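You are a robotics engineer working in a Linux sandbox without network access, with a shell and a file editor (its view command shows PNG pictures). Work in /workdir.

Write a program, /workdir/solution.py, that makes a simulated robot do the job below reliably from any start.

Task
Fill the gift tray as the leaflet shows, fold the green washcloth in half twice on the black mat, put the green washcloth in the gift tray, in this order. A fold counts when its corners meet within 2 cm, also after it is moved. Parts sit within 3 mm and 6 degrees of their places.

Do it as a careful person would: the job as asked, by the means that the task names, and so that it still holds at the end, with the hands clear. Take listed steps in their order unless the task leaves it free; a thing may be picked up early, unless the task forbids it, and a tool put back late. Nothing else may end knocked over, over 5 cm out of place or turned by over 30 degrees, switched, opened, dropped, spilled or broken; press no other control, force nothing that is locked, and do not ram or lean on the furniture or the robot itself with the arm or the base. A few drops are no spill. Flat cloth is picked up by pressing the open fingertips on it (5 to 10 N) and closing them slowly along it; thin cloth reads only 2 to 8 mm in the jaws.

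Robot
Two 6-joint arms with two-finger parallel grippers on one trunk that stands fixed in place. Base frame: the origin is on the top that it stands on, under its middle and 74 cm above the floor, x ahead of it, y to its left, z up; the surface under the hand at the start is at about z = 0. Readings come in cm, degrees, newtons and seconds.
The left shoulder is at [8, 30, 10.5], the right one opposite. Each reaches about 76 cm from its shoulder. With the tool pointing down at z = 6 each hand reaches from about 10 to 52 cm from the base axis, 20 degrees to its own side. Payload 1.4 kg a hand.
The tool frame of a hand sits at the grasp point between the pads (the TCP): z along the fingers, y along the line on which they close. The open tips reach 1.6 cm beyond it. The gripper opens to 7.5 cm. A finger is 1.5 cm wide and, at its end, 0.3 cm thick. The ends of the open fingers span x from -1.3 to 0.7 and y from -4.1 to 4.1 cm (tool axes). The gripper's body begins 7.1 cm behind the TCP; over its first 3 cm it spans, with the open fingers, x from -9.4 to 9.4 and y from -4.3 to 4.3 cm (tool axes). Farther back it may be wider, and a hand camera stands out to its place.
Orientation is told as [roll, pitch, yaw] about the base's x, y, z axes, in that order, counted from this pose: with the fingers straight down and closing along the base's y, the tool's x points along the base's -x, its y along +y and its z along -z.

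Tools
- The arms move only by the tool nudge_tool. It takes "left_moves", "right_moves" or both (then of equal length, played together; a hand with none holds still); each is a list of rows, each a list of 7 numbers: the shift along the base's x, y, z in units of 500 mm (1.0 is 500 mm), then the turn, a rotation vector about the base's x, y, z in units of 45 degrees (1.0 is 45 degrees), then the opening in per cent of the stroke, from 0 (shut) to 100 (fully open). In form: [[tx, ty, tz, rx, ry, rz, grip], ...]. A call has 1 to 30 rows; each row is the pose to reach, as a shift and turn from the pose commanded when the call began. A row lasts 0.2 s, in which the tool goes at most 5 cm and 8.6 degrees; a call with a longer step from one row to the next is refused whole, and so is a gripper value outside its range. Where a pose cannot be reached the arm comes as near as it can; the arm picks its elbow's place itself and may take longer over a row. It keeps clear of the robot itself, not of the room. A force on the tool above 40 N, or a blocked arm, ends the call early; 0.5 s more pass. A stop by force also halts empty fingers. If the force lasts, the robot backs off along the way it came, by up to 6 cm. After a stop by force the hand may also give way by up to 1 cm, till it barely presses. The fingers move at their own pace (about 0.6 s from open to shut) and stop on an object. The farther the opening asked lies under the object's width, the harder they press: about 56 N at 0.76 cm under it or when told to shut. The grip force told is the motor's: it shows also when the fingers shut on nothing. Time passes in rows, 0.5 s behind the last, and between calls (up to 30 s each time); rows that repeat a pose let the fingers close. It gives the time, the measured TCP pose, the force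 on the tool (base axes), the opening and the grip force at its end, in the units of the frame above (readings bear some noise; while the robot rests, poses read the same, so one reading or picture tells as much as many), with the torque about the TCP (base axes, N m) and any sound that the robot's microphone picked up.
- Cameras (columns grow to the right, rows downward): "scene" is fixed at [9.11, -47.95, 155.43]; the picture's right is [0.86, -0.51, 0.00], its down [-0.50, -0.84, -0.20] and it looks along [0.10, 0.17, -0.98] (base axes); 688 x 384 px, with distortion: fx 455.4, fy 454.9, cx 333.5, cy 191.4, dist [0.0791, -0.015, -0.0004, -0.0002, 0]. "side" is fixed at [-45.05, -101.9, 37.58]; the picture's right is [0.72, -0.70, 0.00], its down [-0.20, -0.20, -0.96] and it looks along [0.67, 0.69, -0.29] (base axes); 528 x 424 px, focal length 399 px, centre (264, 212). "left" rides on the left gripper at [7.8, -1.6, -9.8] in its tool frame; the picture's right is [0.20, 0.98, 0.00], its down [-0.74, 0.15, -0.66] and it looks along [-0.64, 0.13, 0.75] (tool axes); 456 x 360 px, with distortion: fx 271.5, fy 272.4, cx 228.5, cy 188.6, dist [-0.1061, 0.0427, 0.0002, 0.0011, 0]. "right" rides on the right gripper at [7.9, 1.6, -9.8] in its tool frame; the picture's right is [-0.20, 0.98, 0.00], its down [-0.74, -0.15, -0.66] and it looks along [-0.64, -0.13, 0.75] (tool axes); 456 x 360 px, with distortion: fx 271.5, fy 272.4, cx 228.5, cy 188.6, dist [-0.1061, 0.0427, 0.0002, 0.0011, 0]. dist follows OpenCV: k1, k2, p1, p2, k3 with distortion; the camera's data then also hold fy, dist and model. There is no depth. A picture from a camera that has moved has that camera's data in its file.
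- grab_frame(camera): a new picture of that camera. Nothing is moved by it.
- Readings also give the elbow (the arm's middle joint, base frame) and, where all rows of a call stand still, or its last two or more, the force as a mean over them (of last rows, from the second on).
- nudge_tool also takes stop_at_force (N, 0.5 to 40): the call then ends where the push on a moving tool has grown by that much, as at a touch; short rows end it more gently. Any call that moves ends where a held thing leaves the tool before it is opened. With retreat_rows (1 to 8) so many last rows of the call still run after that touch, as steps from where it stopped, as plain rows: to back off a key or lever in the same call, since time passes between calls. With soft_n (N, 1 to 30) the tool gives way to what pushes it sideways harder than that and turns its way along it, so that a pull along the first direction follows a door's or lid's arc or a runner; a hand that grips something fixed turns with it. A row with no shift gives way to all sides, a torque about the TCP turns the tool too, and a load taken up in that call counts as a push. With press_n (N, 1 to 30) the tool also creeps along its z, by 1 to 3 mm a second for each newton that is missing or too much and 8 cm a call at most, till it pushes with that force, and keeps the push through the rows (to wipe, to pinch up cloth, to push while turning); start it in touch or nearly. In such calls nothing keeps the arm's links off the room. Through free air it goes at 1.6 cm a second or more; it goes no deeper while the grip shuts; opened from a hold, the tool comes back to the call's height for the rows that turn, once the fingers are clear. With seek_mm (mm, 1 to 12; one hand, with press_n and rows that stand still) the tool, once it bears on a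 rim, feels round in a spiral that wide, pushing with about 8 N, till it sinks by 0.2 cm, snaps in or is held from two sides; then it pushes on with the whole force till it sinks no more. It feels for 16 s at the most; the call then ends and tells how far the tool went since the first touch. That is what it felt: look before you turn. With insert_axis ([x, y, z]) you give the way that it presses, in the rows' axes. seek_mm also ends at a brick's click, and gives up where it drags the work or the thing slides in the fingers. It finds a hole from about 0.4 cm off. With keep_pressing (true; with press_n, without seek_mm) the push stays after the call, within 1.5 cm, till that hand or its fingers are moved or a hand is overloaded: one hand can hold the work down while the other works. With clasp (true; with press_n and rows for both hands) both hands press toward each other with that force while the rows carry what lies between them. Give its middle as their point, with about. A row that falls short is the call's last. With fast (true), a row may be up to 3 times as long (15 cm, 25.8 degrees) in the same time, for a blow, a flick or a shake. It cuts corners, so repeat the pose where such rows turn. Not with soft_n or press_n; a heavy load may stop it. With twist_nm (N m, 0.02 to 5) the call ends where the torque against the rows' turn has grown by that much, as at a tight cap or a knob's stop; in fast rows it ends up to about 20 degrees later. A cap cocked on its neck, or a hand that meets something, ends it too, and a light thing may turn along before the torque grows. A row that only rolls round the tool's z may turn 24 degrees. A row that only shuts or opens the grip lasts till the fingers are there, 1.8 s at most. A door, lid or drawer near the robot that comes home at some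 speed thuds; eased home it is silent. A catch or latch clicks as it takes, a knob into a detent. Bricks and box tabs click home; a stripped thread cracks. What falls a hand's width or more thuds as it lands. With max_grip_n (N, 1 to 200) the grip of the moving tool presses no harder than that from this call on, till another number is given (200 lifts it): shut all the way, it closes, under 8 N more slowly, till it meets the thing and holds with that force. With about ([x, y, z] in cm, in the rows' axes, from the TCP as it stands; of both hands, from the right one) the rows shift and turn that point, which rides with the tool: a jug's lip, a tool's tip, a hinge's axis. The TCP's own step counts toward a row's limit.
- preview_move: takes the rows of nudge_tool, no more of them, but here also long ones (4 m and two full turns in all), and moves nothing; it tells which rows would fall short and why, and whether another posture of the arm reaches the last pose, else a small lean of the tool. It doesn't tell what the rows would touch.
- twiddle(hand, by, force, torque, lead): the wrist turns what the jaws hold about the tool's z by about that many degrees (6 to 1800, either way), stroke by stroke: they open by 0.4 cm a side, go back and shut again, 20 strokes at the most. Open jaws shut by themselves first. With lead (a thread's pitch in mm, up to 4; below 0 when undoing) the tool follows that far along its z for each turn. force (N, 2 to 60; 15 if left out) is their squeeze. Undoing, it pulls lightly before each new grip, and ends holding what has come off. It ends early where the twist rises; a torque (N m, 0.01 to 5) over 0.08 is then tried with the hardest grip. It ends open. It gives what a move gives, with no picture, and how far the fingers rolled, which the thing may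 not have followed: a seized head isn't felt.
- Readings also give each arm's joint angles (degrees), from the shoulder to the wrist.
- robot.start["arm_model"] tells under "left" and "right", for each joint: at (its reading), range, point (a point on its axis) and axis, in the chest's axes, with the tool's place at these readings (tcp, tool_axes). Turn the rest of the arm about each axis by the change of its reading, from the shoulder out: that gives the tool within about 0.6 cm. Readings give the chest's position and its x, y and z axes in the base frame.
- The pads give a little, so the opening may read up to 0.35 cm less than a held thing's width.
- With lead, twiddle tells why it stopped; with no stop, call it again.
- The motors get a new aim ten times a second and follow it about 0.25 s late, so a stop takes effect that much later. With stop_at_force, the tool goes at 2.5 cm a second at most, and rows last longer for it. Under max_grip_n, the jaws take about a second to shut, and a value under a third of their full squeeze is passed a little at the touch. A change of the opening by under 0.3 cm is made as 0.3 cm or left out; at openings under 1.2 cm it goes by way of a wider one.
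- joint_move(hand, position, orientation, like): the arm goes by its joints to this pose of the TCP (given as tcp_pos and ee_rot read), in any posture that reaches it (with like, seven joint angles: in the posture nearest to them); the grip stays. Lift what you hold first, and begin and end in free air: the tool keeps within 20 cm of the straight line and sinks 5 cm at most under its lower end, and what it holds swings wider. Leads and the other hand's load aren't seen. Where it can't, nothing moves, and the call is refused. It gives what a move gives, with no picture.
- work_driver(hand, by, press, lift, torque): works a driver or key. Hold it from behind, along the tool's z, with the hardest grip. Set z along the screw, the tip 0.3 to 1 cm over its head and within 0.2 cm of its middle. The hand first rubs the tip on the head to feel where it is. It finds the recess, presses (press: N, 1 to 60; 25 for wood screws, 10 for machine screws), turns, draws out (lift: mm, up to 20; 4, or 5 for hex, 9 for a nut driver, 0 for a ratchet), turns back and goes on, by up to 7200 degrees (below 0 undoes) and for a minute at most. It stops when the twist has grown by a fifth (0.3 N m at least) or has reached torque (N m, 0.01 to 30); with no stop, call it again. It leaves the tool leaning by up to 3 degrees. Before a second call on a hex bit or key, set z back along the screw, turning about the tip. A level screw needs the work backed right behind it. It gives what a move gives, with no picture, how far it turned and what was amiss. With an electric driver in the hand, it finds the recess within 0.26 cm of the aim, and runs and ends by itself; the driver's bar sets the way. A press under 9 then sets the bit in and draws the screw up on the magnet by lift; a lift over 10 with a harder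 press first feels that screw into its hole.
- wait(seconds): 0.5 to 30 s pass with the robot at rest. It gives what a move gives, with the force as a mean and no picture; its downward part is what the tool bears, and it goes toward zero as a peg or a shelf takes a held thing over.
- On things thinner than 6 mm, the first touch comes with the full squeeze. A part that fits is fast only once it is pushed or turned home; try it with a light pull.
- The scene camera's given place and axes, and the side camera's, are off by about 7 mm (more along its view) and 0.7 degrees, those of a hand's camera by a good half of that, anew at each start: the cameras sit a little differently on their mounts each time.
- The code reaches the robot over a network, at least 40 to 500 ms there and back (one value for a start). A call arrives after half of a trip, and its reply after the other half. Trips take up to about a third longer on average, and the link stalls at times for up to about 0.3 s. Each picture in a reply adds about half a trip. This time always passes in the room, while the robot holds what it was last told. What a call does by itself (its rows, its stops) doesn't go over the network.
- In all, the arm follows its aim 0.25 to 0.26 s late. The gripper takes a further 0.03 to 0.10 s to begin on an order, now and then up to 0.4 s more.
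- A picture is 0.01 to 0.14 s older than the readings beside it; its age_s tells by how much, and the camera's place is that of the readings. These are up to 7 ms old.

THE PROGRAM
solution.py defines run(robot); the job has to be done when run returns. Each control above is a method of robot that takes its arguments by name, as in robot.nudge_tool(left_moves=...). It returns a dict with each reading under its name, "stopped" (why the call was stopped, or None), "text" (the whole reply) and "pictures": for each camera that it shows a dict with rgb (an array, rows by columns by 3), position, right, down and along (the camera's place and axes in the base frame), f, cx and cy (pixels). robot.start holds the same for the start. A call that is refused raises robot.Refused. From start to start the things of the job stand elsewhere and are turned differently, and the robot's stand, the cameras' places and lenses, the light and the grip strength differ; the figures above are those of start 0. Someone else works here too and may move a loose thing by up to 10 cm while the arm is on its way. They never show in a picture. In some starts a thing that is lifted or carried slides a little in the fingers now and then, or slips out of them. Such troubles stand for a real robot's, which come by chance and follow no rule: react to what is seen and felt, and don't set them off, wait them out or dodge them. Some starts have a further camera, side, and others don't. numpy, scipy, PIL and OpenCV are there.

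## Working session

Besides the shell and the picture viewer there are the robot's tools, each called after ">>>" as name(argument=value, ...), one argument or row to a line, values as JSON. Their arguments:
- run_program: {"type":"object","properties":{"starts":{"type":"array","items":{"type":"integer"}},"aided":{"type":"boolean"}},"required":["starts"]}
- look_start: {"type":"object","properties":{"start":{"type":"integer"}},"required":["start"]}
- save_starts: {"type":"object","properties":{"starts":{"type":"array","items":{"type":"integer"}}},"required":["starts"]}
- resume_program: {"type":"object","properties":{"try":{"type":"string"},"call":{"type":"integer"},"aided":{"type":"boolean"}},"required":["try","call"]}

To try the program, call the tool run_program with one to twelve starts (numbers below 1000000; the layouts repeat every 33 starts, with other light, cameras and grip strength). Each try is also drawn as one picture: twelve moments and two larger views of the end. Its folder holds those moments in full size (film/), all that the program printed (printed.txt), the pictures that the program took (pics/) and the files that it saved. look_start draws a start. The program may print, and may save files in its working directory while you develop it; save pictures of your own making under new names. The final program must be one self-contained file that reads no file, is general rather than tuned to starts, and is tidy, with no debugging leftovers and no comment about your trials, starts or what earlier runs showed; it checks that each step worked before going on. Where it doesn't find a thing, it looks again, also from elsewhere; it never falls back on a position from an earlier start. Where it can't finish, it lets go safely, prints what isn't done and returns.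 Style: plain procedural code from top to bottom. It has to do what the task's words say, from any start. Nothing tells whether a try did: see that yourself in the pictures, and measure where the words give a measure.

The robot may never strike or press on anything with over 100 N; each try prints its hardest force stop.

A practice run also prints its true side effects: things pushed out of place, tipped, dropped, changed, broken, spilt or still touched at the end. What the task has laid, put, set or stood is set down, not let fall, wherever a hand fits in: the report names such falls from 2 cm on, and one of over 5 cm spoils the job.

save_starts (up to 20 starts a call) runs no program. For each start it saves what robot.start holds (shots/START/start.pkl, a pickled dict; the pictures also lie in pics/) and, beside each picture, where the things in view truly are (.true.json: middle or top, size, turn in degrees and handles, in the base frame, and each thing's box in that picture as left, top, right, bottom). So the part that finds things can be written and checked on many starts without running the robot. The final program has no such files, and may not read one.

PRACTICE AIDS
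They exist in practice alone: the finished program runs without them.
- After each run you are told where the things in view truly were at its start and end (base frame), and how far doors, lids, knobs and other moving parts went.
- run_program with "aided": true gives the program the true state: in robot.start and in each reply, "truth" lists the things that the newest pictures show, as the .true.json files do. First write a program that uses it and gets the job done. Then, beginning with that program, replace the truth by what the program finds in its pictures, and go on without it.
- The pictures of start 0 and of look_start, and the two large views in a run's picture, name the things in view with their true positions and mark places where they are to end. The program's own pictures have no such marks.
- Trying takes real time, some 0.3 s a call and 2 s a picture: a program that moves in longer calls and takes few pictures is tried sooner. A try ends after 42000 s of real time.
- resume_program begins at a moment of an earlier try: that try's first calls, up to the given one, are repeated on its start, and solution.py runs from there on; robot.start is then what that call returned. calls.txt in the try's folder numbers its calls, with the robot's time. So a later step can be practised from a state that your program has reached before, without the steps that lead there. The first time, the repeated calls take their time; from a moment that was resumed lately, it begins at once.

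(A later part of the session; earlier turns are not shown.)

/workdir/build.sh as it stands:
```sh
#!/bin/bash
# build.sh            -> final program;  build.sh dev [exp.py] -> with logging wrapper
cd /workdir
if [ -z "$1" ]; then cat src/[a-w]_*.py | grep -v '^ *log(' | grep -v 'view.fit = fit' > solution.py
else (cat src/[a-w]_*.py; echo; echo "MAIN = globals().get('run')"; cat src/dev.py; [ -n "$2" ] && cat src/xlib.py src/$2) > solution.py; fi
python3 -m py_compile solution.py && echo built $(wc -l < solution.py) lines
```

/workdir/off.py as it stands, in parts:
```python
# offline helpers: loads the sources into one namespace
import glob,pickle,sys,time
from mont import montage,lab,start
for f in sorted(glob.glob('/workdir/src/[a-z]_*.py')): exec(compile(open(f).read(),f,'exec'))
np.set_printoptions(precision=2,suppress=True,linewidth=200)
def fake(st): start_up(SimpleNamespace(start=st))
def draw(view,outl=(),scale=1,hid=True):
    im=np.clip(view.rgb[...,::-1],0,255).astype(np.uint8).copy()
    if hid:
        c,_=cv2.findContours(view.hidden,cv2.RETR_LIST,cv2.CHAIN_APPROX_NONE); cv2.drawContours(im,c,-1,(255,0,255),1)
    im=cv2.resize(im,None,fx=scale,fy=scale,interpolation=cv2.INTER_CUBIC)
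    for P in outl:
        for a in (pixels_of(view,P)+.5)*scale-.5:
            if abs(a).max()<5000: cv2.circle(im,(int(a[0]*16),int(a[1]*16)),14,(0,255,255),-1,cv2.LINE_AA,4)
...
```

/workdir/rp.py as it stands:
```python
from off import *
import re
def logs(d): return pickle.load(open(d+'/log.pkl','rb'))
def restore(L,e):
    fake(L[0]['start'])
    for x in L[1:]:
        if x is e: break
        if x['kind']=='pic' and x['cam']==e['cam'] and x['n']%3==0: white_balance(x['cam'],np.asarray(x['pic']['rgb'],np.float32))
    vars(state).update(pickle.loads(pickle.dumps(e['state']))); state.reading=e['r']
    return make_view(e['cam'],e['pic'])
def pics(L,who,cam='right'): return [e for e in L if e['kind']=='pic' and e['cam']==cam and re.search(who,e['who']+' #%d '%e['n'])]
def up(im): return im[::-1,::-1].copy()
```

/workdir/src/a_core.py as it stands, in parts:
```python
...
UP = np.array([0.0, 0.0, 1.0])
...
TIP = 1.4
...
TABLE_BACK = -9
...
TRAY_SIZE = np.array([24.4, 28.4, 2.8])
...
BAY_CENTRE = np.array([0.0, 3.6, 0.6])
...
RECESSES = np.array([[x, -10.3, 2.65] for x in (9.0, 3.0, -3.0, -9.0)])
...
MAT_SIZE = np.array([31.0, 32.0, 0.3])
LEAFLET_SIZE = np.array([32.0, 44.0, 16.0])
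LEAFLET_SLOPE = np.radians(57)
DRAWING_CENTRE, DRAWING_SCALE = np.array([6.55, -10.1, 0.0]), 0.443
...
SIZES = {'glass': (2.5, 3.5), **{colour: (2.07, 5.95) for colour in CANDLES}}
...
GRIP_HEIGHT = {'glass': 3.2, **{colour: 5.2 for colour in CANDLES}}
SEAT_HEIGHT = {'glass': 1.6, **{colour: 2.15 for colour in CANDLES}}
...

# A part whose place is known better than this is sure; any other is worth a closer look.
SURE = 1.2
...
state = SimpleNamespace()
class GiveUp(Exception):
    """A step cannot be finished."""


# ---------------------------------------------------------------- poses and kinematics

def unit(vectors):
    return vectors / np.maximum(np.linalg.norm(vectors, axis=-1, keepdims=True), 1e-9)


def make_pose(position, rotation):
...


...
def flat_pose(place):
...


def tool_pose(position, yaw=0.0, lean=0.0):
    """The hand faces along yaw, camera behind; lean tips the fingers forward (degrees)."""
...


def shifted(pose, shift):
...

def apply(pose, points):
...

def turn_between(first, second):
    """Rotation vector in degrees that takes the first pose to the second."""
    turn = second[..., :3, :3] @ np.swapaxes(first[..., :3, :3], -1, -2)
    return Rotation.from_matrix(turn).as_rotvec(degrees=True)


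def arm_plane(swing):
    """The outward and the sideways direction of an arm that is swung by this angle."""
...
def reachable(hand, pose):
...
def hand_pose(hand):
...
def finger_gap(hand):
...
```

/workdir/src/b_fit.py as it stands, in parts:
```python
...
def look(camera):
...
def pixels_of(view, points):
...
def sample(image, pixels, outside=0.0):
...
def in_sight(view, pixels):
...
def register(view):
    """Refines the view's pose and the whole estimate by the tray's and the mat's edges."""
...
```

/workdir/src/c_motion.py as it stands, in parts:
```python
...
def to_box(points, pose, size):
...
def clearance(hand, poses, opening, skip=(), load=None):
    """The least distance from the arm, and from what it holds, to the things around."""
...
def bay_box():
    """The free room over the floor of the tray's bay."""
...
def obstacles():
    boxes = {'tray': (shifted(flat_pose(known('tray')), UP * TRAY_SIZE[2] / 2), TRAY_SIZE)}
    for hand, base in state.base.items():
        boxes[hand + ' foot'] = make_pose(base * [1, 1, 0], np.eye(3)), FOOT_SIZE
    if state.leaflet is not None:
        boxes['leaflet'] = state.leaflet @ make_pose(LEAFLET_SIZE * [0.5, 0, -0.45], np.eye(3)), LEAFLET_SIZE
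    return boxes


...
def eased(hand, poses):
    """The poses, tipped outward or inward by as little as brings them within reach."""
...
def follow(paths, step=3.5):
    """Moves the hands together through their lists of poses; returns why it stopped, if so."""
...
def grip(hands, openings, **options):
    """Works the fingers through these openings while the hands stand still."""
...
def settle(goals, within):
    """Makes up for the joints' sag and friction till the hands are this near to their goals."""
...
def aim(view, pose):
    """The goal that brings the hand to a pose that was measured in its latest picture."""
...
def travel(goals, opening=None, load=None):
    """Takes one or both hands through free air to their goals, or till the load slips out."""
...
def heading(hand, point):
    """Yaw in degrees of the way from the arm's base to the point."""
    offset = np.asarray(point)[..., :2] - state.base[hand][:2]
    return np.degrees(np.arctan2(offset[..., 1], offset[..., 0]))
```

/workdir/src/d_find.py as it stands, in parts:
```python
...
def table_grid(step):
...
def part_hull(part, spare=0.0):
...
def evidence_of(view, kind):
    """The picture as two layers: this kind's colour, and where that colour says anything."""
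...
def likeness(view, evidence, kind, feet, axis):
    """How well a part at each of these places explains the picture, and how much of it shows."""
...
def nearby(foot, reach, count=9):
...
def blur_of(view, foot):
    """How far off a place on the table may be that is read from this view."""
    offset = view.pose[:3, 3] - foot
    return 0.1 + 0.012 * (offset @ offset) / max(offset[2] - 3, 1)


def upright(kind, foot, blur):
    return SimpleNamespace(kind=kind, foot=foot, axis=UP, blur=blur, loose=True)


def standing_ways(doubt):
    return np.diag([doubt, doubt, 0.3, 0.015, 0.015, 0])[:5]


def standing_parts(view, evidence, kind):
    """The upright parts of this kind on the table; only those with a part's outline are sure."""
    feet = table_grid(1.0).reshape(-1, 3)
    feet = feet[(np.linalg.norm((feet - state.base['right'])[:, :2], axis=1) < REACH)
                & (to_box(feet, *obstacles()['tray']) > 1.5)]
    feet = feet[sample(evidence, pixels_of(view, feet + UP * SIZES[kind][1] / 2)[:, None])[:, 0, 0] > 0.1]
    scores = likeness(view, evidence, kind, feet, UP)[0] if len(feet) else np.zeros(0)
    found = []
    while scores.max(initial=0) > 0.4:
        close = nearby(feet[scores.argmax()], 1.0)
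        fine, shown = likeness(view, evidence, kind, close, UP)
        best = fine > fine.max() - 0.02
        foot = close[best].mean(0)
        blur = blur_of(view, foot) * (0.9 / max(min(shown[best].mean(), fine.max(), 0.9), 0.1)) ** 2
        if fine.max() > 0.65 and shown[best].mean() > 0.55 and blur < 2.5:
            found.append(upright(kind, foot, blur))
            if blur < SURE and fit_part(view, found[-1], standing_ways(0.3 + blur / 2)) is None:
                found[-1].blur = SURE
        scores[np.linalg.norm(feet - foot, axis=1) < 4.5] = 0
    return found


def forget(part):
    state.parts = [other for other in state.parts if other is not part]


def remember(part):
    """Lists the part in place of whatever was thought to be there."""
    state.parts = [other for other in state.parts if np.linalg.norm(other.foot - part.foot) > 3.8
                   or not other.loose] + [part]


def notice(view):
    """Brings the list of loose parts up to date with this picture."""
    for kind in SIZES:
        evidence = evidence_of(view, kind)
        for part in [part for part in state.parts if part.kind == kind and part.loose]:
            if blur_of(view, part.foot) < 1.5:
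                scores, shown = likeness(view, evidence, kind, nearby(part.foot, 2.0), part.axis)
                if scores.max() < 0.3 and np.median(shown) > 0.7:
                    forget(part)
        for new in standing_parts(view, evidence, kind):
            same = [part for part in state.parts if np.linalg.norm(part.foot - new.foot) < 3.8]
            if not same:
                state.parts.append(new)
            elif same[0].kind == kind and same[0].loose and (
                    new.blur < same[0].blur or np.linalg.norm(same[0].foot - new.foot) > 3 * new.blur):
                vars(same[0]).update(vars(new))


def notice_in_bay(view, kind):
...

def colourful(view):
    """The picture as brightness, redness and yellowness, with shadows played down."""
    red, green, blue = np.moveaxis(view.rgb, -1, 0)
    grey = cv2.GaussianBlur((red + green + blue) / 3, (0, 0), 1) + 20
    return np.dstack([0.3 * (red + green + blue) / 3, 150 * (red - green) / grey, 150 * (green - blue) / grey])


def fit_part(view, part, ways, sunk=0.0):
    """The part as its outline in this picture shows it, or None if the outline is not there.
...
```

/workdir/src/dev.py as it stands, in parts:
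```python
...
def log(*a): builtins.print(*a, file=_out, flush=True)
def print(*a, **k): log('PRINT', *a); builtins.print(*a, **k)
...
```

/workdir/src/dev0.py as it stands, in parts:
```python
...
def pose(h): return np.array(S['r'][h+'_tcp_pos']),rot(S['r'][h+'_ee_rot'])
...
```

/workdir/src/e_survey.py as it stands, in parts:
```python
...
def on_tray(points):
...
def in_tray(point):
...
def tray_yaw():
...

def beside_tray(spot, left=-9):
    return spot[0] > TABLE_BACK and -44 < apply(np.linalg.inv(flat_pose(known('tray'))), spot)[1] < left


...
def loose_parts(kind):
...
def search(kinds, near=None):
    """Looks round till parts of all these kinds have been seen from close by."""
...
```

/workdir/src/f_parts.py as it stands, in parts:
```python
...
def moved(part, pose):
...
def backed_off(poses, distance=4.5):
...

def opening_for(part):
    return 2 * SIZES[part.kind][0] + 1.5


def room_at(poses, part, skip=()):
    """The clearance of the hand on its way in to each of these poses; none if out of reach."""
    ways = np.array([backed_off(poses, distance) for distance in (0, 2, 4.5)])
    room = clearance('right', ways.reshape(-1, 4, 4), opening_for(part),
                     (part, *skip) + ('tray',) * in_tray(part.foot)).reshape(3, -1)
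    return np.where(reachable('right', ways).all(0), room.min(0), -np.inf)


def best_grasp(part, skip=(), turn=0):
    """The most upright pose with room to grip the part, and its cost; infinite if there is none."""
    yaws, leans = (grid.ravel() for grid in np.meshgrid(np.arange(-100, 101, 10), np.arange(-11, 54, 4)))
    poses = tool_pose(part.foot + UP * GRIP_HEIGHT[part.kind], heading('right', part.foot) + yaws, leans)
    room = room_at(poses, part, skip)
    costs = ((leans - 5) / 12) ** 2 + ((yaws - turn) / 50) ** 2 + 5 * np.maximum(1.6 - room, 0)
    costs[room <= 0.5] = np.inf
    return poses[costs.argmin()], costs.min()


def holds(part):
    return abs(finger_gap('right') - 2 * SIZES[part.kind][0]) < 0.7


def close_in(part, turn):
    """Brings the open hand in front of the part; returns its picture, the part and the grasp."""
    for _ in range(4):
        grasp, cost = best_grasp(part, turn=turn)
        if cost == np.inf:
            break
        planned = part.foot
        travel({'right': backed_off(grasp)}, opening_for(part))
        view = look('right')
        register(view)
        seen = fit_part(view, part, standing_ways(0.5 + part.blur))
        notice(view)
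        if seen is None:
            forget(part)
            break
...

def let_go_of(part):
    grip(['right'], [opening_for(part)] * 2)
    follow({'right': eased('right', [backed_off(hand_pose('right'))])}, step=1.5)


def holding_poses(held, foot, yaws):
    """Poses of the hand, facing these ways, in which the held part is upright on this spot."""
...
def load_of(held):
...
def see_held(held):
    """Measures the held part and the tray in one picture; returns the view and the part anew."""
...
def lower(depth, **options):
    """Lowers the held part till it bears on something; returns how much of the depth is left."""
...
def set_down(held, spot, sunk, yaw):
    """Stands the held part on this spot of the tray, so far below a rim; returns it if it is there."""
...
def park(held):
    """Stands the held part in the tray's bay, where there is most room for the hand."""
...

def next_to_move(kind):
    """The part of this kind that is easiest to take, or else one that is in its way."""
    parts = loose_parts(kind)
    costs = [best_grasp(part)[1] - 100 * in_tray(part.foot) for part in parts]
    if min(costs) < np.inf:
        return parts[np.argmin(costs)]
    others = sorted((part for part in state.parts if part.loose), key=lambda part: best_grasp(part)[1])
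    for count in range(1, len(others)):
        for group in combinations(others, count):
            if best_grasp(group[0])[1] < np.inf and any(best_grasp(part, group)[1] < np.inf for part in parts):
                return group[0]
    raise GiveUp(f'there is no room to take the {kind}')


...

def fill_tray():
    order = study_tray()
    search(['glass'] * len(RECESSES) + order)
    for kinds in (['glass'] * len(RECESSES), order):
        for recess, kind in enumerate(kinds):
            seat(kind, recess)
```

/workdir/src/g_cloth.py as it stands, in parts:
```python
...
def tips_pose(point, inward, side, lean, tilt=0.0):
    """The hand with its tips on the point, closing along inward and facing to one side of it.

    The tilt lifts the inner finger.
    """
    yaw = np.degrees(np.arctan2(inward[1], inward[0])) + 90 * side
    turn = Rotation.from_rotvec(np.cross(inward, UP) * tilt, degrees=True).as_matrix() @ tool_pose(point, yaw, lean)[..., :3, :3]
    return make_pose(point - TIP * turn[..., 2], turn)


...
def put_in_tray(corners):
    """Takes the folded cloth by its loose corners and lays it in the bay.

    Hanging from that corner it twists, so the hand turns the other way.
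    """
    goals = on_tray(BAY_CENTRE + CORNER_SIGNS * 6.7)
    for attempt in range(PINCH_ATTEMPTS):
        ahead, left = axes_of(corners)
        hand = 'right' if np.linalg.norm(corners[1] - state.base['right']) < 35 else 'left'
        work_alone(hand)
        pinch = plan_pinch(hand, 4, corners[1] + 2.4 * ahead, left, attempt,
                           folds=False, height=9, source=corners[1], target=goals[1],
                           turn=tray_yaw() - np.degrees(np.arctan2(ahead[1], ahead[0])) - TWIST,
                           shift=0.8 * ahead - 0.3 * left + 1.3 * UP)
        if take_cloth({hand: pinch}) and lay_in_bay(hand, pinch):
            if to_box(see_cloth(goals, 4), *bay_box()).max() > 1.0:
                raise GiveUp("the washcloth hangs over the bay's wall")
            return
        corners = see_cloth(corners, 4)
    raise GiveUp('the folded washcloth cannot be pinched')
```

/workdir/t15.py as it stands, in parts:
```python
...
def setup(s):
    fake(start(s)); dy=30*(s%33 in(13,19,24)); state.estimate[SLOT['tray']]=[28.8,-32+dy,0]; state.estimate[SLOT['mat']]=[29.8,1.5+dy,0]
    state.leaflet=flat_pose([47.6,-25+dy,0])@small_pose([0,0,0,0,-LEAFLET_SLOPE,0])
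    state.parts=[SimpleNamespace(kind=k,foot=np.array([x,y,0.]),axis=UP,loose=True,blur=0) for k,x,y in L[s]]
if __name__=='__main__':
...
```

```bash
cd /workdir && python3 - <<'E'
import re
p='src/a_core.py'; s=open(p).read()
s=s.replace("LEAFLET_SIZE = np.array([32.0, 44.0, 16.0])\n","LEAFLET_SIZE, PROP_SIZE = np.array([32.0, 42.4, 1.4]), np.array([32.0, 27.0, 16.0])\n")
open(p,'w').write(s)
p='src/c_motion.py'; s=open(p).read()
s=s.replace("""        boxes['leaflet'] = state.leaflet @ make_pose(LEAFLET_SIZE * [0.5, 0, -0.45], np.eye(3)), LEAFLET_SIZE
""","""        for name, size in (('leaflet', LEAFLET_SIZE), ('prop', PROP_SIZE)):
            boxes[name] = state.leaflet @ make_pose(size * [0.5, 0, -0.5] + 0.7 * UP, np.eye(3)), size
""")
open(p,'w').write(s)
E
cat > t40.py <<'E'
from t15 import *
import off
for s,k in((12,'purple'),(29,'glass'),(28,'glass'),(32,'glass')):
    setup(s); p=max([p for p in state.parts if p.kind==k],key=lambda p:p.foot[0]); state.parts=[p]
    for dy,dl in ((10,4),(5,2),(2,1)):
        yaws,leans=(g.ravel() for g in np.meshgrid(np.arange(-100,101,dy),np.arange(-11,54,dl)))
        P=tool_pose(p.foot+UP*GRIP_HEIGHT[p.kind],heading('right',p.foot)+yaws,leans); t=time.time(); r=room_at(P,p)
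        print(s,p.foot,'%.2f'%r.max(),yaws[r.argmax()],leans[r.argmax()],(r>.5).sum(),'%.2fs'%(time.time()-t))
    if s==29:
        yaws,leans=np.meshgrid(np.arange(0,101,5),np.arange(25,62,4)); P=tool_pose(p.foot+UP*GRIP_HEIGHT[p.kind],heading('right',p.foot)+yaws.ravel(),leans.ravel())
        np.set_printoptions(precision=1); print(yaws[0]); print(np.maximum(room_at(P,p),-9).reshape(yaws.shape)); np.set_printoptions(precision=2)
E
python3 t40.py
```

```text
12 [ 57.1 -51.    0. ] 1.13 60 53 2 0.18s
12 [ 57.1 -51.    0. ] 1.34 65 53 7 0.77s
12 [ 57.1 -51.    0. ] 1.39 66 53 31 4.03s
29 [ 57.  -51.4   0. ] 0.32 60 53 0 0.22s
29 [ 57.  -51.4   0. ] 0.71 65 53 1 0.86s
29 [ 57.  -51.4   0. ] 0.94 68 53 6 3.94s
[  0   5  10  15  20  25  30  35  40  45  50  55  60  65  70  75  80  85  90  95 100]
[[-1.  -0.9 -0.7 -0.4 -0.4 -0.3 -0.5 -0.5 -9.  -9.  -9.  -9.  -9.  -9.  -9.  -9.  -9.  -9.  -9.  -9.  -9. ]
 [-1.3 -1.1 -0.7 -0.5 -0.4 -0.3 -0.5 -0.5 -0.6 -0.7 -9.  -9.  -9.  -9.  -9.  -9.  -9.  -9.  -9.  -9.  -9. ]
 [-1.4 -1.  -0.7 -0.6 -0.4 -0.3 -0.3 -0.5 -0.7 -0.7 -0.8 -0.9 -9.  -9.  -9.  -9.  -9.  -9.  -9.  -9.  -9. ]
 [-1.1 -1.1 -0.8 -0.6 -0.4 -0.3 -0.4 -0.6 -0.5 -0.5 -0.6 -0.6 -0.4 -9.  -9.  -9.  -9.  -9.  -9.  -9.  -9. ]
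 [-1.3 -1.2 -0.9 -0.7 -0.4 -0.3 -0.2 -0.2 -0.4 -0.6 -0.6 -0.2 -0.2 -9.  -9.  -9.  -9.  -9.  -9.  -9.  -9. ]
 [-1.5 -1.3 -1.  -0.7 -0.4 -0.2 -0.3 -0.5 -0.5 -0.3 -0.1 -0.3 -0.6 -0.4 -9.  -9.  -9.  -9.  -9.  -9.  -9. ]
 [-1.6 -1.5 -1.1 -0.7 -0.4 -0.3 -0.3 -0.2 -0.  -0.  -0.3 -0.7 -0.2  0.2 -9.  -9.  -9.  -9.  -9.  -9.  -9. ]
 [-1.7 -1.6 -1.2 -0.8 -0.4 -0.2 -0.1  0.2 -0.2 -0.4 -0.4 -0.1  0.3  0.7 -9.  -9.  -9.  -9.  -9.  -9.  -9. ]
 [-1.8 -1.7 -1.3 -0.8 -0.3  0.1  0.1 -0.3 -0.2 -0.2  0.1  0.5  0.9  1.3 -9.  -9.  -9.  -9.  -9.  -9.  -9. ]
 [-1.8 -1.8 -1.4 -0.8 -0.3 -0.2 -0.2 -0.1 -0.   0.3  0.7  1.1  1.6  2.  -9.  -9.  -9.  -9.  -9.  -9.  -9. ]]
28 [ 50.9 -51.4   0. ] 1.58 70 45 31 0.16s
28 [ 50.9 -51.4   0. ] 1.73 75 43 124 0.60s
28 [ 50.9 -51.4   0. ] 1.77 76 42 596 4.02s
32 [ 57.6 -52.9   0. ] 1.30 60 53 27 0.19s
32 [ 57.6 -52.9   0. ] 1.47 65 53 111 0.73s
32 [ 57.6 -52.9   0. ] 1.43 64 53 540 3.34s
```

```bash
cd /workdir && python3 - <<'E'
from rp import *
for s,name in((23,'pink'),(26,'glass')):
    L=logs(f'runs/015_start{s}'); last=None
    for e in pics(L,'.'):
        T=[t for t in e['truth'] if name in t['name'] and t['tilt']>20]
        if T and (T[0]['centre'],T[0]['yaw'])!=last: print(s,e['n'],e['r']['time_s'],T[0]); last=(T[0]['centre'],T[0]['yaw'])
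E
python3 t39.py; cat runs/015_start23/calls.txt | sed -n '150,180p' | cut -c1-200
```

```text
23 176 289.3 {'name': 'pink votive candle', 'centre': [42.8, -54.3, 2.1], 'size': [4.2, 4.2, 6.7], 'yaw': 120.0, 'tilt': 90, 'foot_top_z': [-0.4, 4.6]}
26 60 94.7 {'name': 'votive glass', 'centre': [13.3, -47.9, 2.5], 'size': [5.0, 5.0, 3.6], 'yaw': 90.0, 'tilt': 90, 'foot_top_z': [-1.0, 6.0]}
150 248.4 s nudge_tool
151 248.7 s grab_frame
152 253.9 s nudge_tool
153 254.1 s grab_frame
154 256.5 s nudge_tool
155 257.5 s nudge_tool
156 258.6 s nudge_tool
157 260.7 s nudge_tool
158 261.0 s grab_frame
159 263.7 s nudge_tool
160 265.3 s nudge_tool
161 266.9 s nudge_tool
162 268.6 s nudge_tool
163 268.9 s grab_frame
164 271.7 s nudge_tool
165 272.2 s grab_frame
166 274.6 s nudge_tool
167 275.6 s nudge_tool
168 276.5 s nudge_tool
169 277.4 s nudge_tool
170 279.4 s nudge_tool
171 279.6 s grab_frame
172 284.1 s nudge_tool
173 285.7 s nudge_tool
174 287.3 s nudge_tool
175 289.3 s nudge_tool
176 289.6 s grab_frame
177 291.8 s nudge_tool
178 292.0 s grab_frame
179 295.6 s nudge_tool
180 295.9 s grab_frame
```

View /workdir/v/a.png

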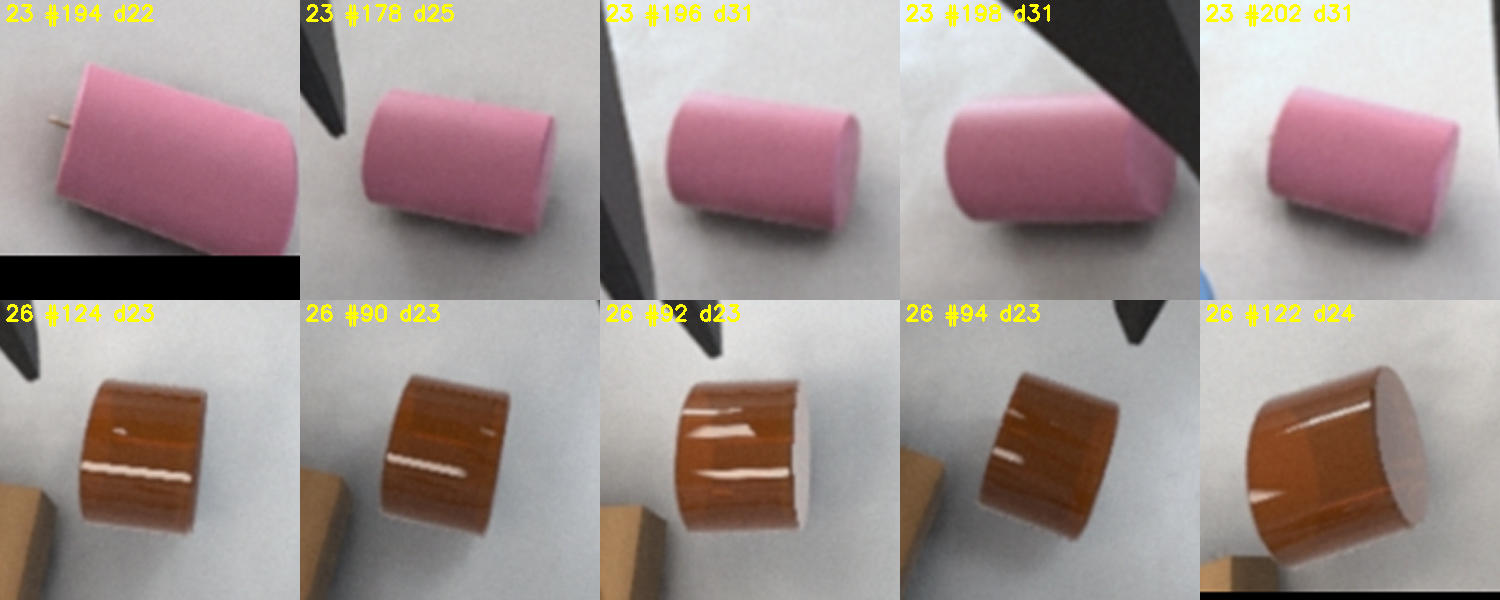

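```bash
cd /workdir && python3 - <<'E'
def sub(p,a,b,n=1):
    s=open(p).read(); assert s.count(a)>=1,(p,a); assert n==0 or s.count(a)==n,(p,a,s.count(a)); open(p,'w').write(s.replace(a,b))
sub('src/a_core.py',"np.array([32.0, 42.4, 1.4])","np.array([32.0, 42.0, 1.0])")
sub('src/c_motion.py',"+ 0.7 * UP, np.eye(3)), size","+ 0.5 * UP, np.eye(3)), size")
sub('src/a_core.py',"""def turn_between(first""",'''def yaw_of(direction):
    return np.degrees(np.arctan2(direction[..., 1], direction[..., 0]))


def turn_between(first''')
sub('src/c_motion.py',"""    offset = np.asarray(point)[..., :2] - state.base[hand][:2]
    return np.degrees(np.arctan2(offset[..., 1], offset[..., 0]))
""","""    return yaw_of(point - state.base[hand])
""")
sub('src/g_cloth.py',"    yaw = np.degrees(np.arctan2(inward[1], inward[0])) + 90 * side\n","    yaw = yaw_of(inward) + 90 * side\n")
sub('src/g_cloth.py',"np.degrees(np.arctan2(ahead[1], ahead[0]))","yaw_of(ahead)")

# ---- finding
sub('src/d_find.py',"""    return SimpleNamespace(kind=kind, foot=foot, axis=UP, blur=blur, loose=True)


def standing_ways(doubt):
    return np.diag([doubt, doubt, 0.3, 0.015, 0.015, 0])[:5]
""",'''    return SimpleNamespace(kind=kind, foot=foot, axis=UP, blur=blur, loose=True, fallen=False)


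def changed(thing, **changes):
    return SimpleNamespace(**{**vars(thing), **changes})


def middle_of(part):
    return part.foot + part.axis * SIZES[part.kind][1] / 2


def apart(first, second):
    return np.linalg.norm((middle_of(first) - middle_of(second))[:2])


def top_toward(part, direction):
    """A fallen part, with that end taken for its top which points this way."""
    if not part.fallen or part.axis @ direction > 0:
        return part
    return changed(part, foot=2 * middle_of(part) - part.foot, axis=-part.axis)


def resting_ways(doubt, fallen=False):
    if fallen:
        return np.diag([doubt, doubt, 0.3, 0, 0, 0.15 * doubt])[[0, 1, 2, 5]]
    return np.diag([doubt, doubt, 0.3, 0.015, 0.015, 0])[:5]
''')
for f in ('d_find','f_parts'): sub(f'src/{f}.py','standing_ways(','resting_ways(',0)
sub('src/d_find.py','''def forget(part):''','''def fallen_parts(view, evidence, kind):
    """The parts of this kind that plainly lie on their side, on the table or in the tray's bay."""
    radius, height = SIZES[kind]
    spots = table_grid(1.0).reshape(-1, 3)
    in_bay = to_box(spots, *bay_box()) < -1.5
    middles = spots + UP * (radius + BAY_CENTRE[2] * in_bay[:, None])
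    middles = middles[(blur_of(view, spots) < SURE) & (in_bay | (to_box(spots, *obstacles()['tray']) > 1.5))]
    middles = middles[in_sight(view, pixels_of(view, middles)[:, None])[:, 0]] if len(middles) else middles
    return []


def forget(part):''')
E
grep -n "blur_of\|SimpleNamespace(\*\*" src/[a-w]_*.py
```

```text
src/b_fit.py:250:    bare = SimpleNamespace(**{**vars(view), 'hidden': np.zeros_like(view.hidden)})
src/d_find.py:83:    return SimpleNamespace(**{**vars(view), 'hidden': np.max(masks, 0)})
src/d_find.py:112:def blur_of(view, foot):
src/d_find.py:123:    return SimpleNamespace(**{**vars(thing), **changes})
src/d_find.py:160:        blur = blur_of(view, foot) * (0.9 / max(min(shown[best].mean(), fine.max(), 0.9), 0.1)) ** 2
src/d_find.py:175:    middles = middles[(blur_of(view, spots) < SURE) & (in_bay | (to_box(spots, *obstacles()['tray']) > 1.5))]
src/d_find.py:195:            if blur_of(view, part.foot) < 1.5:
src/d_find.py:265:    return SimpleNamespace(**{**vars(part), 'foot': foot, 'axis': axis, 'share': fit.share})
src/f_parts.py:4:    return SimpleNamespace(**{**vars(part), 'foot': apply(pose, part.foot), 'axis': pose[:3, :3] @ part.axis})
```

```bash
cd /workdir && python3 - <<'E'
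def sub(p,a,b,n=1):
    s=open(p).read(); assert s.count(a)>=1,(p,a); assert n==0 or s.count(a)==n,(p,a,s.count(a)); open(p,'w').write(s.replace(a,b))
# move changed() to the core
sub('src/d_find.py','''def changed(thing, **changes):
    return SimpleNamespace(**{**vars(thing), **changes})


''','')
sub('src/a_core.py','''    """A step cannot be finished."""

''','''    """A step cannot be finished."""


def changed(thing, **changes):
    return SimpleNamespace(**{**vars(thing), **changes})

''')
sub('src/b_fit.py',"SimpleNamespace(**{**vars(view), 'hidden': np.zeros_like(view.hidden)})","changed(view, hidden=np.zeros_like(view.hidden))")
sub('src/d_find.py',"SimpleNamespace(**{**vars(view), 'hidden': np.max(masks, 0)})","changed(view, hidden=np.max(masks, 0))")
sub('src/d_find.py',"SimpleNamespace(**{**vars(part), 'foot': foot, 'axis': axis, 'share': fit.share})","changed(part, foot=foot, axis=axis, share=fit.share)")
sub('src/f_parts.py',"SimpleNamespace(**{**vars(part), 'foot': apply(pose, part.foot), 'axis': pose[:3, :3] @ part.axis})","changed(part, foot=apply(pose, part.foot), axis=pose[:3, :3] @ part.axis)")
s=open('src/d_find.py').read()
a=s.index('def fallen_parts'); b=s.index('def forget(part)')
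s=s[:a]+'''def fallen_parts(view, evidence, kind):
    """The parts of this kind that plainly lie on their side, on the table or in the tray's bay."""
    radius, height = SIZES[kind]
    spots = table_grid(1.0).reshape(-1, 3)
    in_bay = to_box(spots, *bay_box()) < -1.5
    middles = spots + UP * (radius + BAY_CENTRE[2] * in_bay[:, None])
    middles = middles[(sample(evidence, pixels_of(view, middles[:, None]))[:, 0, 0] > 0.5)
                      & (in_bay | (to_box(spots, *obstacles()['tray']) > 1.5))
                      & (blur_of(view, spots) < SURE)]
    axes = arm_plane(np.radians(np.arange(0, 180, 15)))[0]
    scores = np.array([likeness(view, evidence, kind, middles - axis * height / 2, axis)[0]
                       for axis in axes if len(middles)])
    found = []
    while scores.max(initial=0) > 0.55:
        way, place = np.unravel_index(scores.argmax(), scores.shape)
        part = upright(kind, middles[place] - axes[way] * height / 2, blur_of(view, middles[place]))
        part = top_toward(changed(part, axis=axes[way], fallen=True), state.base['right'] - middles[place])
        found.append(fit_part(view, part, resting_ways(0.7, True)))
        scores[:, np.linalg.norm(middles - middles[place], axis=1) < 4.5] = 0
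    return [part for part in found if part is not None]


'''+s[b:]
s=s.replace('''    offset = view.pose[:3, 3] - foot
    return 0.1 + 0.012 * (offset @ offset) / max(offset[2] - 3, 1)
''','''    offset = view.pose[:3, 3] - foot
    return 0.1 + 0.012 * (offset ** 2).sum(-1) / np.maximum(offset[..., 2] - 3, 1)
''')
open('src/d_find.py','w').write(s)
E
cat > t44.py <<'E'
# fallen / standing hypotheses on logged pictures
from rp import *
import sys
def scan(d,who='search',step=1):
    L=logs(d); out=[]
    for e in pics(L,who)[::step]:
        v=restore(L,e); register(v)
        for kind in SIZES:
            ev=evidence_of(v,kind); F=fallen_parts(v,ev,kind)
            for f in F:
                m=middle_of(f); T=[t for t in e['truth'] if 'centre' in t and np.linalg.norm(np.array(t['centre'][:2])-m[:2])<5.5 and 'tray' not in t['name']]
                T.sort(key=lambda t:np.linalg.norm(np.array(t['centre'][:2])-m[:2]))
                S=[s for s in standing_parts(v,ev,kind) if apart(s,f)<4.5]; sh=0; ls=0
                if S:
                    g=fit_part(v,S[0],resting_ways(.3+S[0].blur/2)); sh=g.share if g else 0; ls=likeness(v,ev,kind,S[0].foot[None],UP)[0][0]
                lk,shown=likeness(v,ev,kind,f.foot[None],f.axis)
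                out.append((d[-7:],e['n'],kind,T[0]['name'][:9] if T else '-',T[0].get('tilt',-1) if T else -1,*np.round([f.share,lk[0],shown[0],sh,ls,f.blur,m[2]],2).tolist()))
    return out
if __name__=='__main__':
    t=time.time()
    for d in sys.argv[1:]:
        for o in scan(d): print(*o)
    print(time.time()-t)
E
python3 t44.py runs/015_start23 runs/015_start26
```

```text
start23 10 pink pink voti 0 0.86 0.82 0.47 0.0 0.0 0.93 2.16
start23 18 glass votive gl 0 0.65 0.87 0.66 0.8 0.89 0.82 2.33
start23 20 purple purple vo 0 1.0 0.85 0.57 1.0 0.85 0.71 2.48
start23 22 purple purple vo 0 0.69 0.87 1.0 1.0 0.91 0.71 2.38
start23 22 cream cream vot 0 0.6 0.81 1.0 1.0 0.81 0.6 1.97
start23 24 pink pink voti 0 0.74 0.83 0.5 0.0 0.0 0.75 2.15
start23 176 pink pink voti 90 0.94 0.89 0.86 0.0 0.64 0.44 2.15
start23 178 pink pink voti 90 0.97 0.91 1.0 0.0 0.0 0.52 1.99
start23 182 pink pink voti 90 0.92 0.87 0.66 0.0 0.0 0.42 2.21
start23 186 pink pink voti 90 0.93 0.9 0.92 0.0 0.64 0.42 2.27
start23 194 pink pink voti 90 0.95 0.91 1.0 0.0 0.0 0.48 2.19
start23 196 pink pink voti 90 0.98 0.88 1.0 0.0 0.0 0.72 1.82
start23 198 pink pink voti 90 0.92 0.77 0.84 0.0 0.0 0.74 1.87
start23 202 pink pink voti 90 0.92 0.9 1.0 0.0 0.0 0.74 1.75
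start23 204 pink pink voti 90 0.98 0.74 0.83 0.0 0.0 0.78 2.14
start23 214 pink pink voti 90 0.82 0.91 1.0 0.0 0.0 0.96 1.8
start23 216 glass - -1 0.6 0.65 0.75 0.0 0.0 1.26 2.6
start23 222 pink pink voti 90 0.94 0.83 1.0 0.0 0.0 1.03 1.7
start26 8 glass votive gl 0 0.61 0.9 0.86 0.85 0.89 0.93 2.53
start26 8 glass votive gl 0 0.72 0.85 0.57 0.87 0.85 0.65 2.28
start26 8 purple purple vo 0 0.83 0.88 1.0 1.0 0.9 0.68 2.23
start26 8 cream cream vot 0 0.61 0.86 1.0 1.0 0.9 0.65 2.22
start26 12 blue blue voti 0 0.72 0.84 0.72 1.0 0.87 1.23 2.07
start26 12 purple purple vo 0 1.0 0.87 0.68 1.0 0.87 0.69 2.25
start26 78 purple purple vo 0 0.92 0.81 0.44 0.0 0.0 0.7 2.21
start26 78 cream cream vot 0 0.63 0.85 1.0 1.0 0.89 0.65 2.16
start26 80 blue blue voti 0 0.76 0.83 0.63 1.0 0.87 1.22 2.06
start26 88 glass votive gl 90 0.86 0.8 0.78 0.0 0.71 0.49 2.71
start26 90 glass votive gl 90 0.82 0.89 1.0 0.0 0.77 0.44 2.22
start26 90 cream cream vot 0 0.88 0.89 0.81 1.0 0.89 0.74 2.48
start26 90 pink pink voti 0 0.73 0.88 1.0 1.0 0.88 0.7 2.11
start26 94 glass votive gl 90 0.81 0.91 1.0 0.0 0.84 0.45 2.24
start26 94 purple purple vo 0 0.85 0.88 0.91 1.0 0.88 0.91 2.06
start26 112 cream cream vot 0 0.64 0.88 0.85 0.98 0.89 0.74 2.07
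start26 114 purple purple vo 0 0.67 0.85 1.0 1.0 0.91 0.65 2.16
start26 124 pink pink voti 0 0.75 0.88 0.85 0.99 0.9 0.7 2.27
start26 126 glass votive gl 90 0.84 0.91 1.0 0.0 0.73 0.47 2.25
start26 126 purple purple vo 0 0.67 0.86 0.91 1.0 0.89 0.92 2.08
start26 126 pink pink voti 0 0.98 0.89 0.79 1.0 0.88 0.65 2.1
start26 128 glass votive gl 90 0.77 0.88 1.0 0.0 0.76 0.54 1.86
start26 136 blue blue voti 0 0.61 0.88 0.86 1.0 0.89 0.77 2.0
start26 138 blue blue voti 0 0.61 0.81 0.72 1.0 0.88 0.67 2.21
start26 142 blue blue voti 0 0.65 0.78 0.58 0.0 0.0 0.54 2.21
51.2223105430603
```

```bash
cd /workdir && python3 - <<'E'
def sub(p,a,b,n=1):
    s=open(p).read(); assert s.count(a)>=1,(p,a); assert n==0 or s.count(a)==n,(p,a,s.count(a)); open(p,'w').write(s.replace(a,b))
P='src/d_find.py'
sub(P,'''            found.append(upright(kind, foot, blur))
            if blur < SURE and fit_part(view, found[-1], resting_ways(0.3 + blur / 2)) is None:
                found[-1].blur = SURE
''','''            part = upright(kind, foot, blur)
            seen = fit_part(view, part, resting_ways(0.3 + blur / 2)) if blur < SURE else None
            found.append(changed(part, share=seen.share) if seen else changed(part, blur=max(blur, SURE)))
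''')
sub(P,"loose=True, fallen=False)","loose=True, fallen=False, share=0.0)")
sub(P,'''        found.append(fit_part(view, part, resting_ways(0.7, True)))
        scores[:, np.linalg.norm(middles - middles[place], axis=1) < 4.5] = 0
    return [part for part in found if part is not None]
''','''        part = fit_part(view, part, resting_ways(0.7, True))
        if part and part.share > 0.75 and likeness(view, evidence, kind, part.foot[None], part.axis)[1][0] > 0.75:
            found.append(part)
        scores[:, np.linalg.norm(middles - middles[place], axis=1) < 4.5] = 0
    return found


def parts_in(view, evidence, kind):
    """The parts of this kind, each standing or lying as its outline fits better."""
    standing = standing_parts(view, evidence, kind)
    fallen = [part for part in fallen_parts(view, evidence, kind)
              if all(apart(part, other) > 3.8 or part.share > other.share + 0.05 for other in standing)]
    return fallen + [part for part in standing if all(apart(part, other) > 3.8 for other in fallen)]
''')
sub(P,'''if np.linalg.norm(other.foot - part.foot) > 3.8
                   or not other.loose] + [part]''','''if apart(other, part) > 3.8 or not other.loose] + [part]''')
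sub(P,'''        for new in standing_parts(view, evidence, kind):
            same = [part for part in state.parts if np.linalg.norm(part.foot - new.foot) < 3.8]
''','''        for new in parts_in(view, evidence, kind):
            same = [part for part in state.parts if apart(part, new) < 3.8]
''')
sub(P,'''(
                    new.blur < same[0].blur or np.linalg.norm(same[0].foot - new.foot) > 3 * new.blur):
                vars(same[0]).update(vars(new))
''','''(
                    new.blur < same[0].blur or apart(same[0], new) > 3 * new.blur):
                vars(same[0]).update(vars(top_toward(new, same[0].axis) if same[0].fallen else new))
''')
P='src/f_parts.py'
s=open(P).read()
a=s.index('def opening_for'); b=s.index('def let_go_of')
s=s[:a]+'''def opening_for(part):
    radius, height = SIZES[part.kind]
    return max(2 * radius, height * part.fallen) + 1.5


def room_at(poses, part, skip=()):
    """The clearance of the hand on its way in to each of these poses; none if out of reach."""
    ways = np.array([backed_off(poses, distance) for distance in (0, 2, 4.5)])
    room = clearance('right', ways.reshape(-1, 4, 4), opening_for(part),
                     (part, *skip) + ('tray',) * (in_tray(part.foot) and not part.fallen)).reshape(3, -1)
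    return np.where(reachable('right', ways).all(0), room.min(0), -np.inf)


def righting_grasp(part):
    """The grip across a fallen part's top end, leaning so far that the hand can stand it up."""
    point = part.foot + (GRIP_HEIGHT[part.kind] - 0.5) * part.axis + 0.3 * UP
    return tool_pose(point, yaw_of(-part.axis), RIGHTING_LEANS[0])


def grasps_of(part, turn):
    """Poses in which to grip the part, and how awkward each is."""
    yaws = np.array([-90, 90]) if part.fallen else np.arange(-100, 101, 5)
    yaws, leans = (grid.ravel() for grid in np.meshgrid(yaws, np.arange(-11, 54, 4)))
    costs = ((leans - 5) / 12) ** 2 + ((yaws - turn) / 50) ** 2
    if not part.fallen:
        return tool_pose(part.foot + UP * GRIP_HEIGHT[part.kind], heading('right', part.foot) + yaws, leans), costs
    by_ends = backed_off(tool_pose(middle_of(part), yaw_of(part.axis) + yaws, leans), TIP + 0.5)
    return np.concatenate([[righting_grasp(part)], by_ends]), np.r_[0, costs + 10]


def best_grasp(part, skip=(), turn=0):
    """The best pose to grip the part, and its cost: over TIGHT with little room, infinite with none."""
    poses, costs = grasps_of(part, turn)
    room = room_at(poses, part, skip)
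    costs = costs + 5 * np.maximum(1.6 - room, 0) + TIGHT * (room < 0.5) * (1.5 - room.clip(-1))
    costs[room < -0.1] = np.inf
    return poses[costs.argmin()], costs.min()


def by_its_ends(held):
    return abs(held.axis[1]) > 0.7


def holds(held):
    radius, height = SIZES[held.kind]
    return abs(finger_gap('right') - (height if by_its_ends(held) else 2 * radius)) < 0.7


def close_in(part, turn):
    """Brings the open hand in front of the part; returns its picture, the part and the grasp."""
    for _ in range(4):
        grasp, cost = best_grasp(part, turn=turn)
        if cost == np.inf:
            break
        planned, least_room = part, min(room_at(grasp[None], part)[0] - 0.3, 0.2)
        travel({'right': backed_off(grasp)}, opening_for(part))
        view = look('right')
        register(view)
        seen = fit_part(view, part, resting_ways(0.5 + part.blur, part.fallen))
        notice(view)
        if seen is None:
            forget(part)
            break
        part = seen
        remember(part)
        log('close_in', part.kind, planned.foot, part.foot - planned.foot, '%.2f' % part.share, part.fallen and part.axis)
        spin = np.radians(yaw_of(part.axis) - yaw_of(planned.axis)) * part.fallen
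        grasp = shifted(flat_pose([0, 0, spin]) @ shifted(grasp, -planned.foot), part.foot)
        if part.fallen and abs(grasp[:3, 1] @ part.axis) < 0.7 and not shows_top(view, part):
            part = top_toward(part, -part.axis)
            remember(part)
        elif apart(part, planned) < 1.8 and room_at(grasp[None], part)[0] > least_room:
            return view, part, grasp
    return None


def take(part, turn):
    """Grips the part; returns it in the tool's frame, or None if that came to nothing."""
    found = close_in(part, turn)
    if found is None:
        return None
    view, part, grasp = found
    goal = aim(view, grasp)
    follow({'right': [backed_off(goal, 3.6), backed_off(goal, 3.6), goal]}, step=1.2)
    settle({'right': goal}, 0.25)
    grip(['right'], [0.0] * 3, max_grip_n=30)
    forget(part)
    held = moved(part, np.linalg.inv(grasp @ np.linalg.inv(goal) @ hand_pose('right')))
    held.axis = unit(held.axis * ([0, 1, 0] if by_its_ends(held) else [1, 0, 1]))
    held.foot[1] -= middle_of(held)[1]
    if not holds(held):
        let_go_of(part)
        return None
    return see_held(held)[1]


'''+s[b:]
a=s.index('def next_to_move'); b=s.index('def fill_tray')
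s=s[:a]+'''def lay_aside(held):
    """Sets a part that had fallen over down on a free spot of the table.

    It is stood up if it is held across; else it is laid so that it can be taken across.
    """
    yaws, lean = np.arange(-100, 101, 20), 5 if by_its_ends(held) else RIGHTING_LEANS[1]
    here, options = hand_pose('right'), []
    for spot in on_tray(nearby(np.array([0, -30, 0]), 25, 11)):
        if beside_tray(spot, -19, -39) and spot[0] > TABLE_BACK + 8:
            poses = tool_pose(np.zeros(3), heading('right', spot) + yaws, lean)
            hull = apply(poses, part_hull(held))
            poses = shifted(poses, spot - np.column_stack([hull[..., :2].mean(1), hull[..., 2].min(1)]))
            room = np.minimum(room_at(poses, held), clearance('right', poses, 0, load=load_of(held)) - 1)
            if by_its_ends(held):
                grasps = np.array([righting_grasp(moved(held, pose)) for pose in poses])
                room = np.minimum(room, room_at(grasps, held))
            costs = np.linalg.norm(spot - here[:3, 3]) / 30 + abs(yaws) / 200 - np.minimum(room, 3.5)
            options.append((costs.min(), poses[costs.argmin()]))
    goal = min(options, key=lambda option: option[0])[1]
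    log('lay_aside', held.kind, 'ends' if by_its_ends(held) else 'across', goal[:3, 3], min(option[0] for option in options))
    follow({'right': eased('right', [shifted(here, 6 * UP)])}, step=2)
    travel({'right': shifted(goal, 4 * UP)}, load=load_of(held))
    if holds(held):
        follow({'right': [shifted(goal, 1.5 * UP)]}, step=1.2)
        settle({'right': shifted(goal, 1.5 * UP)}, 0.4)
        left = lower(2.0)
        log('laid aside', left)
        part = moved(held, hand_pose('right'))
        remember(changed(part, blur=SURE) if by_its_ends(held) else upright(held.kind, part.foot * [1, 1, 0], SURE))
    let_go_of(held)


def next_to_move(kind):
    """The part of this kind that is easiest to take, or else one that is in its way."""
    parts = loose_parts(kind)
    costs = [best_grasp(part)[1] for part in parts]
    if min(costs) >= TIGHT:
        others = [part for part in state.parts if part.loose and part.blur < SURE]
        for count in range(1, 4):
            for group in combinations(others, count):
                near = [part for part in parts if all(0 < apart(part, other) < 18 for other in group)]
                if any(best_grasp(part, group)[1] < TIGHT for part in near):
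                    blocker = min(group, key=lambda part: best_grasp(part)[1])
                    if best_grasp(blocker)[1] < TIGHT:
                        return blocker
    if min(costs) == np.inf:
        raise GiveUp(f'there is no room to take the {kind}')
    return parts[np.argmin([cost - TIGHT / 2 * in_tray(part.foot) for part, cost in zip(parts, costs)])]


def seat(kind, recess):
    """Puts a part of this kind into the recess, or into the glass that stands there."""
    spot = RECESSES[recess] * [1, 1, 0] + UP * SEAT_HEIGHT[kind]
    rim = TRAY_SIZE[2] if kind == 'glass' else SEAT_HEIGHT['glass'] + SIZES['glass'][1]
    wanted = [kind] * (len(RECESSES) - recess if kind == 'glass' else 1)
    near, turns = None, [0, 0, 40, -40, 80, -80]
    for _ in range(16):
        search(wanted, near)
        if not loose_parts(kind):
            break
        part = next_to_move(kind)
        near, held = part.foot * [1, 1, 0], take(part, turns[0])
        log('took', part.kind, held is not None)
        if held is None:
            turns = turns[1:] + turns[:1]
            continue
        yaws = tray_yaw() + np.array([0, 10, -10, 20, -20])
        room = room_at(holding_poses(held, on_tray(spot), yaws), held, ('tray',))
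        if held.fallen:
            lay_aside(held)
        elif held.kind != kind or held.axis[2] > -np.cos(np.radians(19)) or room.max() < 0.1:
            park(held)
        else:
            seated = set_down(held, spot, rim - spot[2], yaws[np.minimum(room, 0.4).argmax()])
            if seated is not None:
                seated.loose, state.seated[recess] = False, seated
                return
        near = hand_pose('right')[:3, 3] * [1, 1, 0]
    raise GiveUp(f'the {kind} is not in its place')


'''+s[b:]
open(P,'w').write(s)
sub('src/e_survey.py','''def beside_tray(spot, left=-9):
    return spot[0] > TABLE_BACK and -44 < apply''','''def beside_tray(spot, left=-9, right=-44):
    return spot[0] > TABLE_BACK and right < apply''')
sub('src/a_core.py','''# A part whose place is known''','''# The hand's lean as it takes a fallen part, and as it lets that part rock onto its foot.
RIGHTING_LEANS = 45, -33

# A grasp that costs more than this has too little room for comfort.
TIGHT = 100

# A part whose place is known''')
sub('src/d_find.py','''def colourful(view):''','''def shows_top(view, part):
    return True


def colourful(view):''')
E
sed -i 's/axis=UP,loose=True,blur=0)/axis=UP,loose=True,blur=0,fallen=False)/' t15.py; ./build.sh dev x9.py; time python3 t15.py
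```

```text
built 1991 lines
0 gl5 gl5 gl25P gl5 gl29P gl5 bl5 pu5 cr5 pi13 17s
1 gl5 gl5 gl9 gl29P gl5 bl9 pu5 cr13 pi5 17s
2 gl5 gl5 gl5 gl13 bl5 pu21P pu5 cr5 pi5 15s
3 gl5 gl5 gl13 gl33P gl5 bl5 pu5 cr5 pi13 15s
4 gl5 gl5 gl9 gl25P gl5 bl13 pu5 cr5 pi5 16s
5 gl5 gl5 gl5 gl5 bl13 pu5 cr5 pi21P pi5 15s
6 gl5 gl5 gl9 gl37P gl5 bl5 pu13 cr5 pi5 15s
7 gl5 gl5 gl5 gl9 bl13 pu21P pu5 cr5 pi5 14s
8 gl5 gl5 gl13 gl33P gl5 bl9 pu5 cr5 pi5 15s
9 gl5 gl5 gl5 gl9 bl5 pu21P pu5 cr5 pi5 14s
10 gl5 gl5 gl5 gl9 bl9 pu45P pu5 cr5 pi13 13s
11 gl5 gl5 gl9 gl25P gl5 bl5 pu5 cr5 pi5 12s
12 gl5 gl5 gl9 gl21P gl5 bl5 pu49!1.2P pu5 cr5 pi5 13s
13 gl5 gl5 gl5 gl13!0.9 bl5 pu5 cr5 pi5 12s
14 gl5 gl5 gl9 gl5 bl5 pu9 cr25P cr5 pi5 12s
15 gl5 gl5 gl5 gl9 bl1 pu17 cr5 pi5 12s
16 gl5 gl5 gl33P gl5 gl41P gl5 bl5 pu5 cr9 pi9 17s
17 gl5 gl5 gl5 gl17 bl5 pu5 cr5 pi21P pi5 14s
18 gl5 gl5 gl13 gl29P gl5 bl5 pu5 cr5 pi9 15s
19 gl5 gl5 gl5 gl5 bl5 pu1 cr5 pi5 13s
20 gl5 gl5 gl5 gl17 bl25P bl5 pu9 cr1 pi5 13s
21 gl5 gl5 gl5 gl5 bl29P bl5 pu17 cr5 pi5 12s
22 gl5 gl5 gl9 gl13 bl13 pu5 cr5 pi5 11s
23 gl5 gl5 gl5 gl21P gl5 bl5 pu5 cr5 pi13 14s
24 gl5 gl5 gl5 gl21P gl5 bl5 pu21P pu5 cr5 pi5 15s
25 gl5 gl5 gl5 gl33P gl5 bl5 pu5 cr5 pi25P pi5 14s
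26 gl5 gl5 gl5 gl9 bl21P bl5 pu5 cr5 pi5 11s
27 gl5 gl5 gl5 gl9 bl9 pu5 cr5 pi5 13s
28 gl5 gl5 gl5 gl13!0.9 bl5 pu21P pu5 cr5 pi13 14s
29 gl5 gl5 gl5 gl53!0.9P gl5 bl5 pu33P pu5 cr5 pi5 16s
30 gl5 gl9 gl9 gl17 bl5 pu5 cr13 pi5 14s
31 gl5 gl5 gl5 gl25P gl5 bl9 pu21P pu5 cr5 pi5 17s
32 gl5 gl9 gl9 gl29!0.9P gl5 bl5 pu13 cr5 pi5 14s
real	7m42.207s
user	7m9.584s
sys	0m27.625s
```

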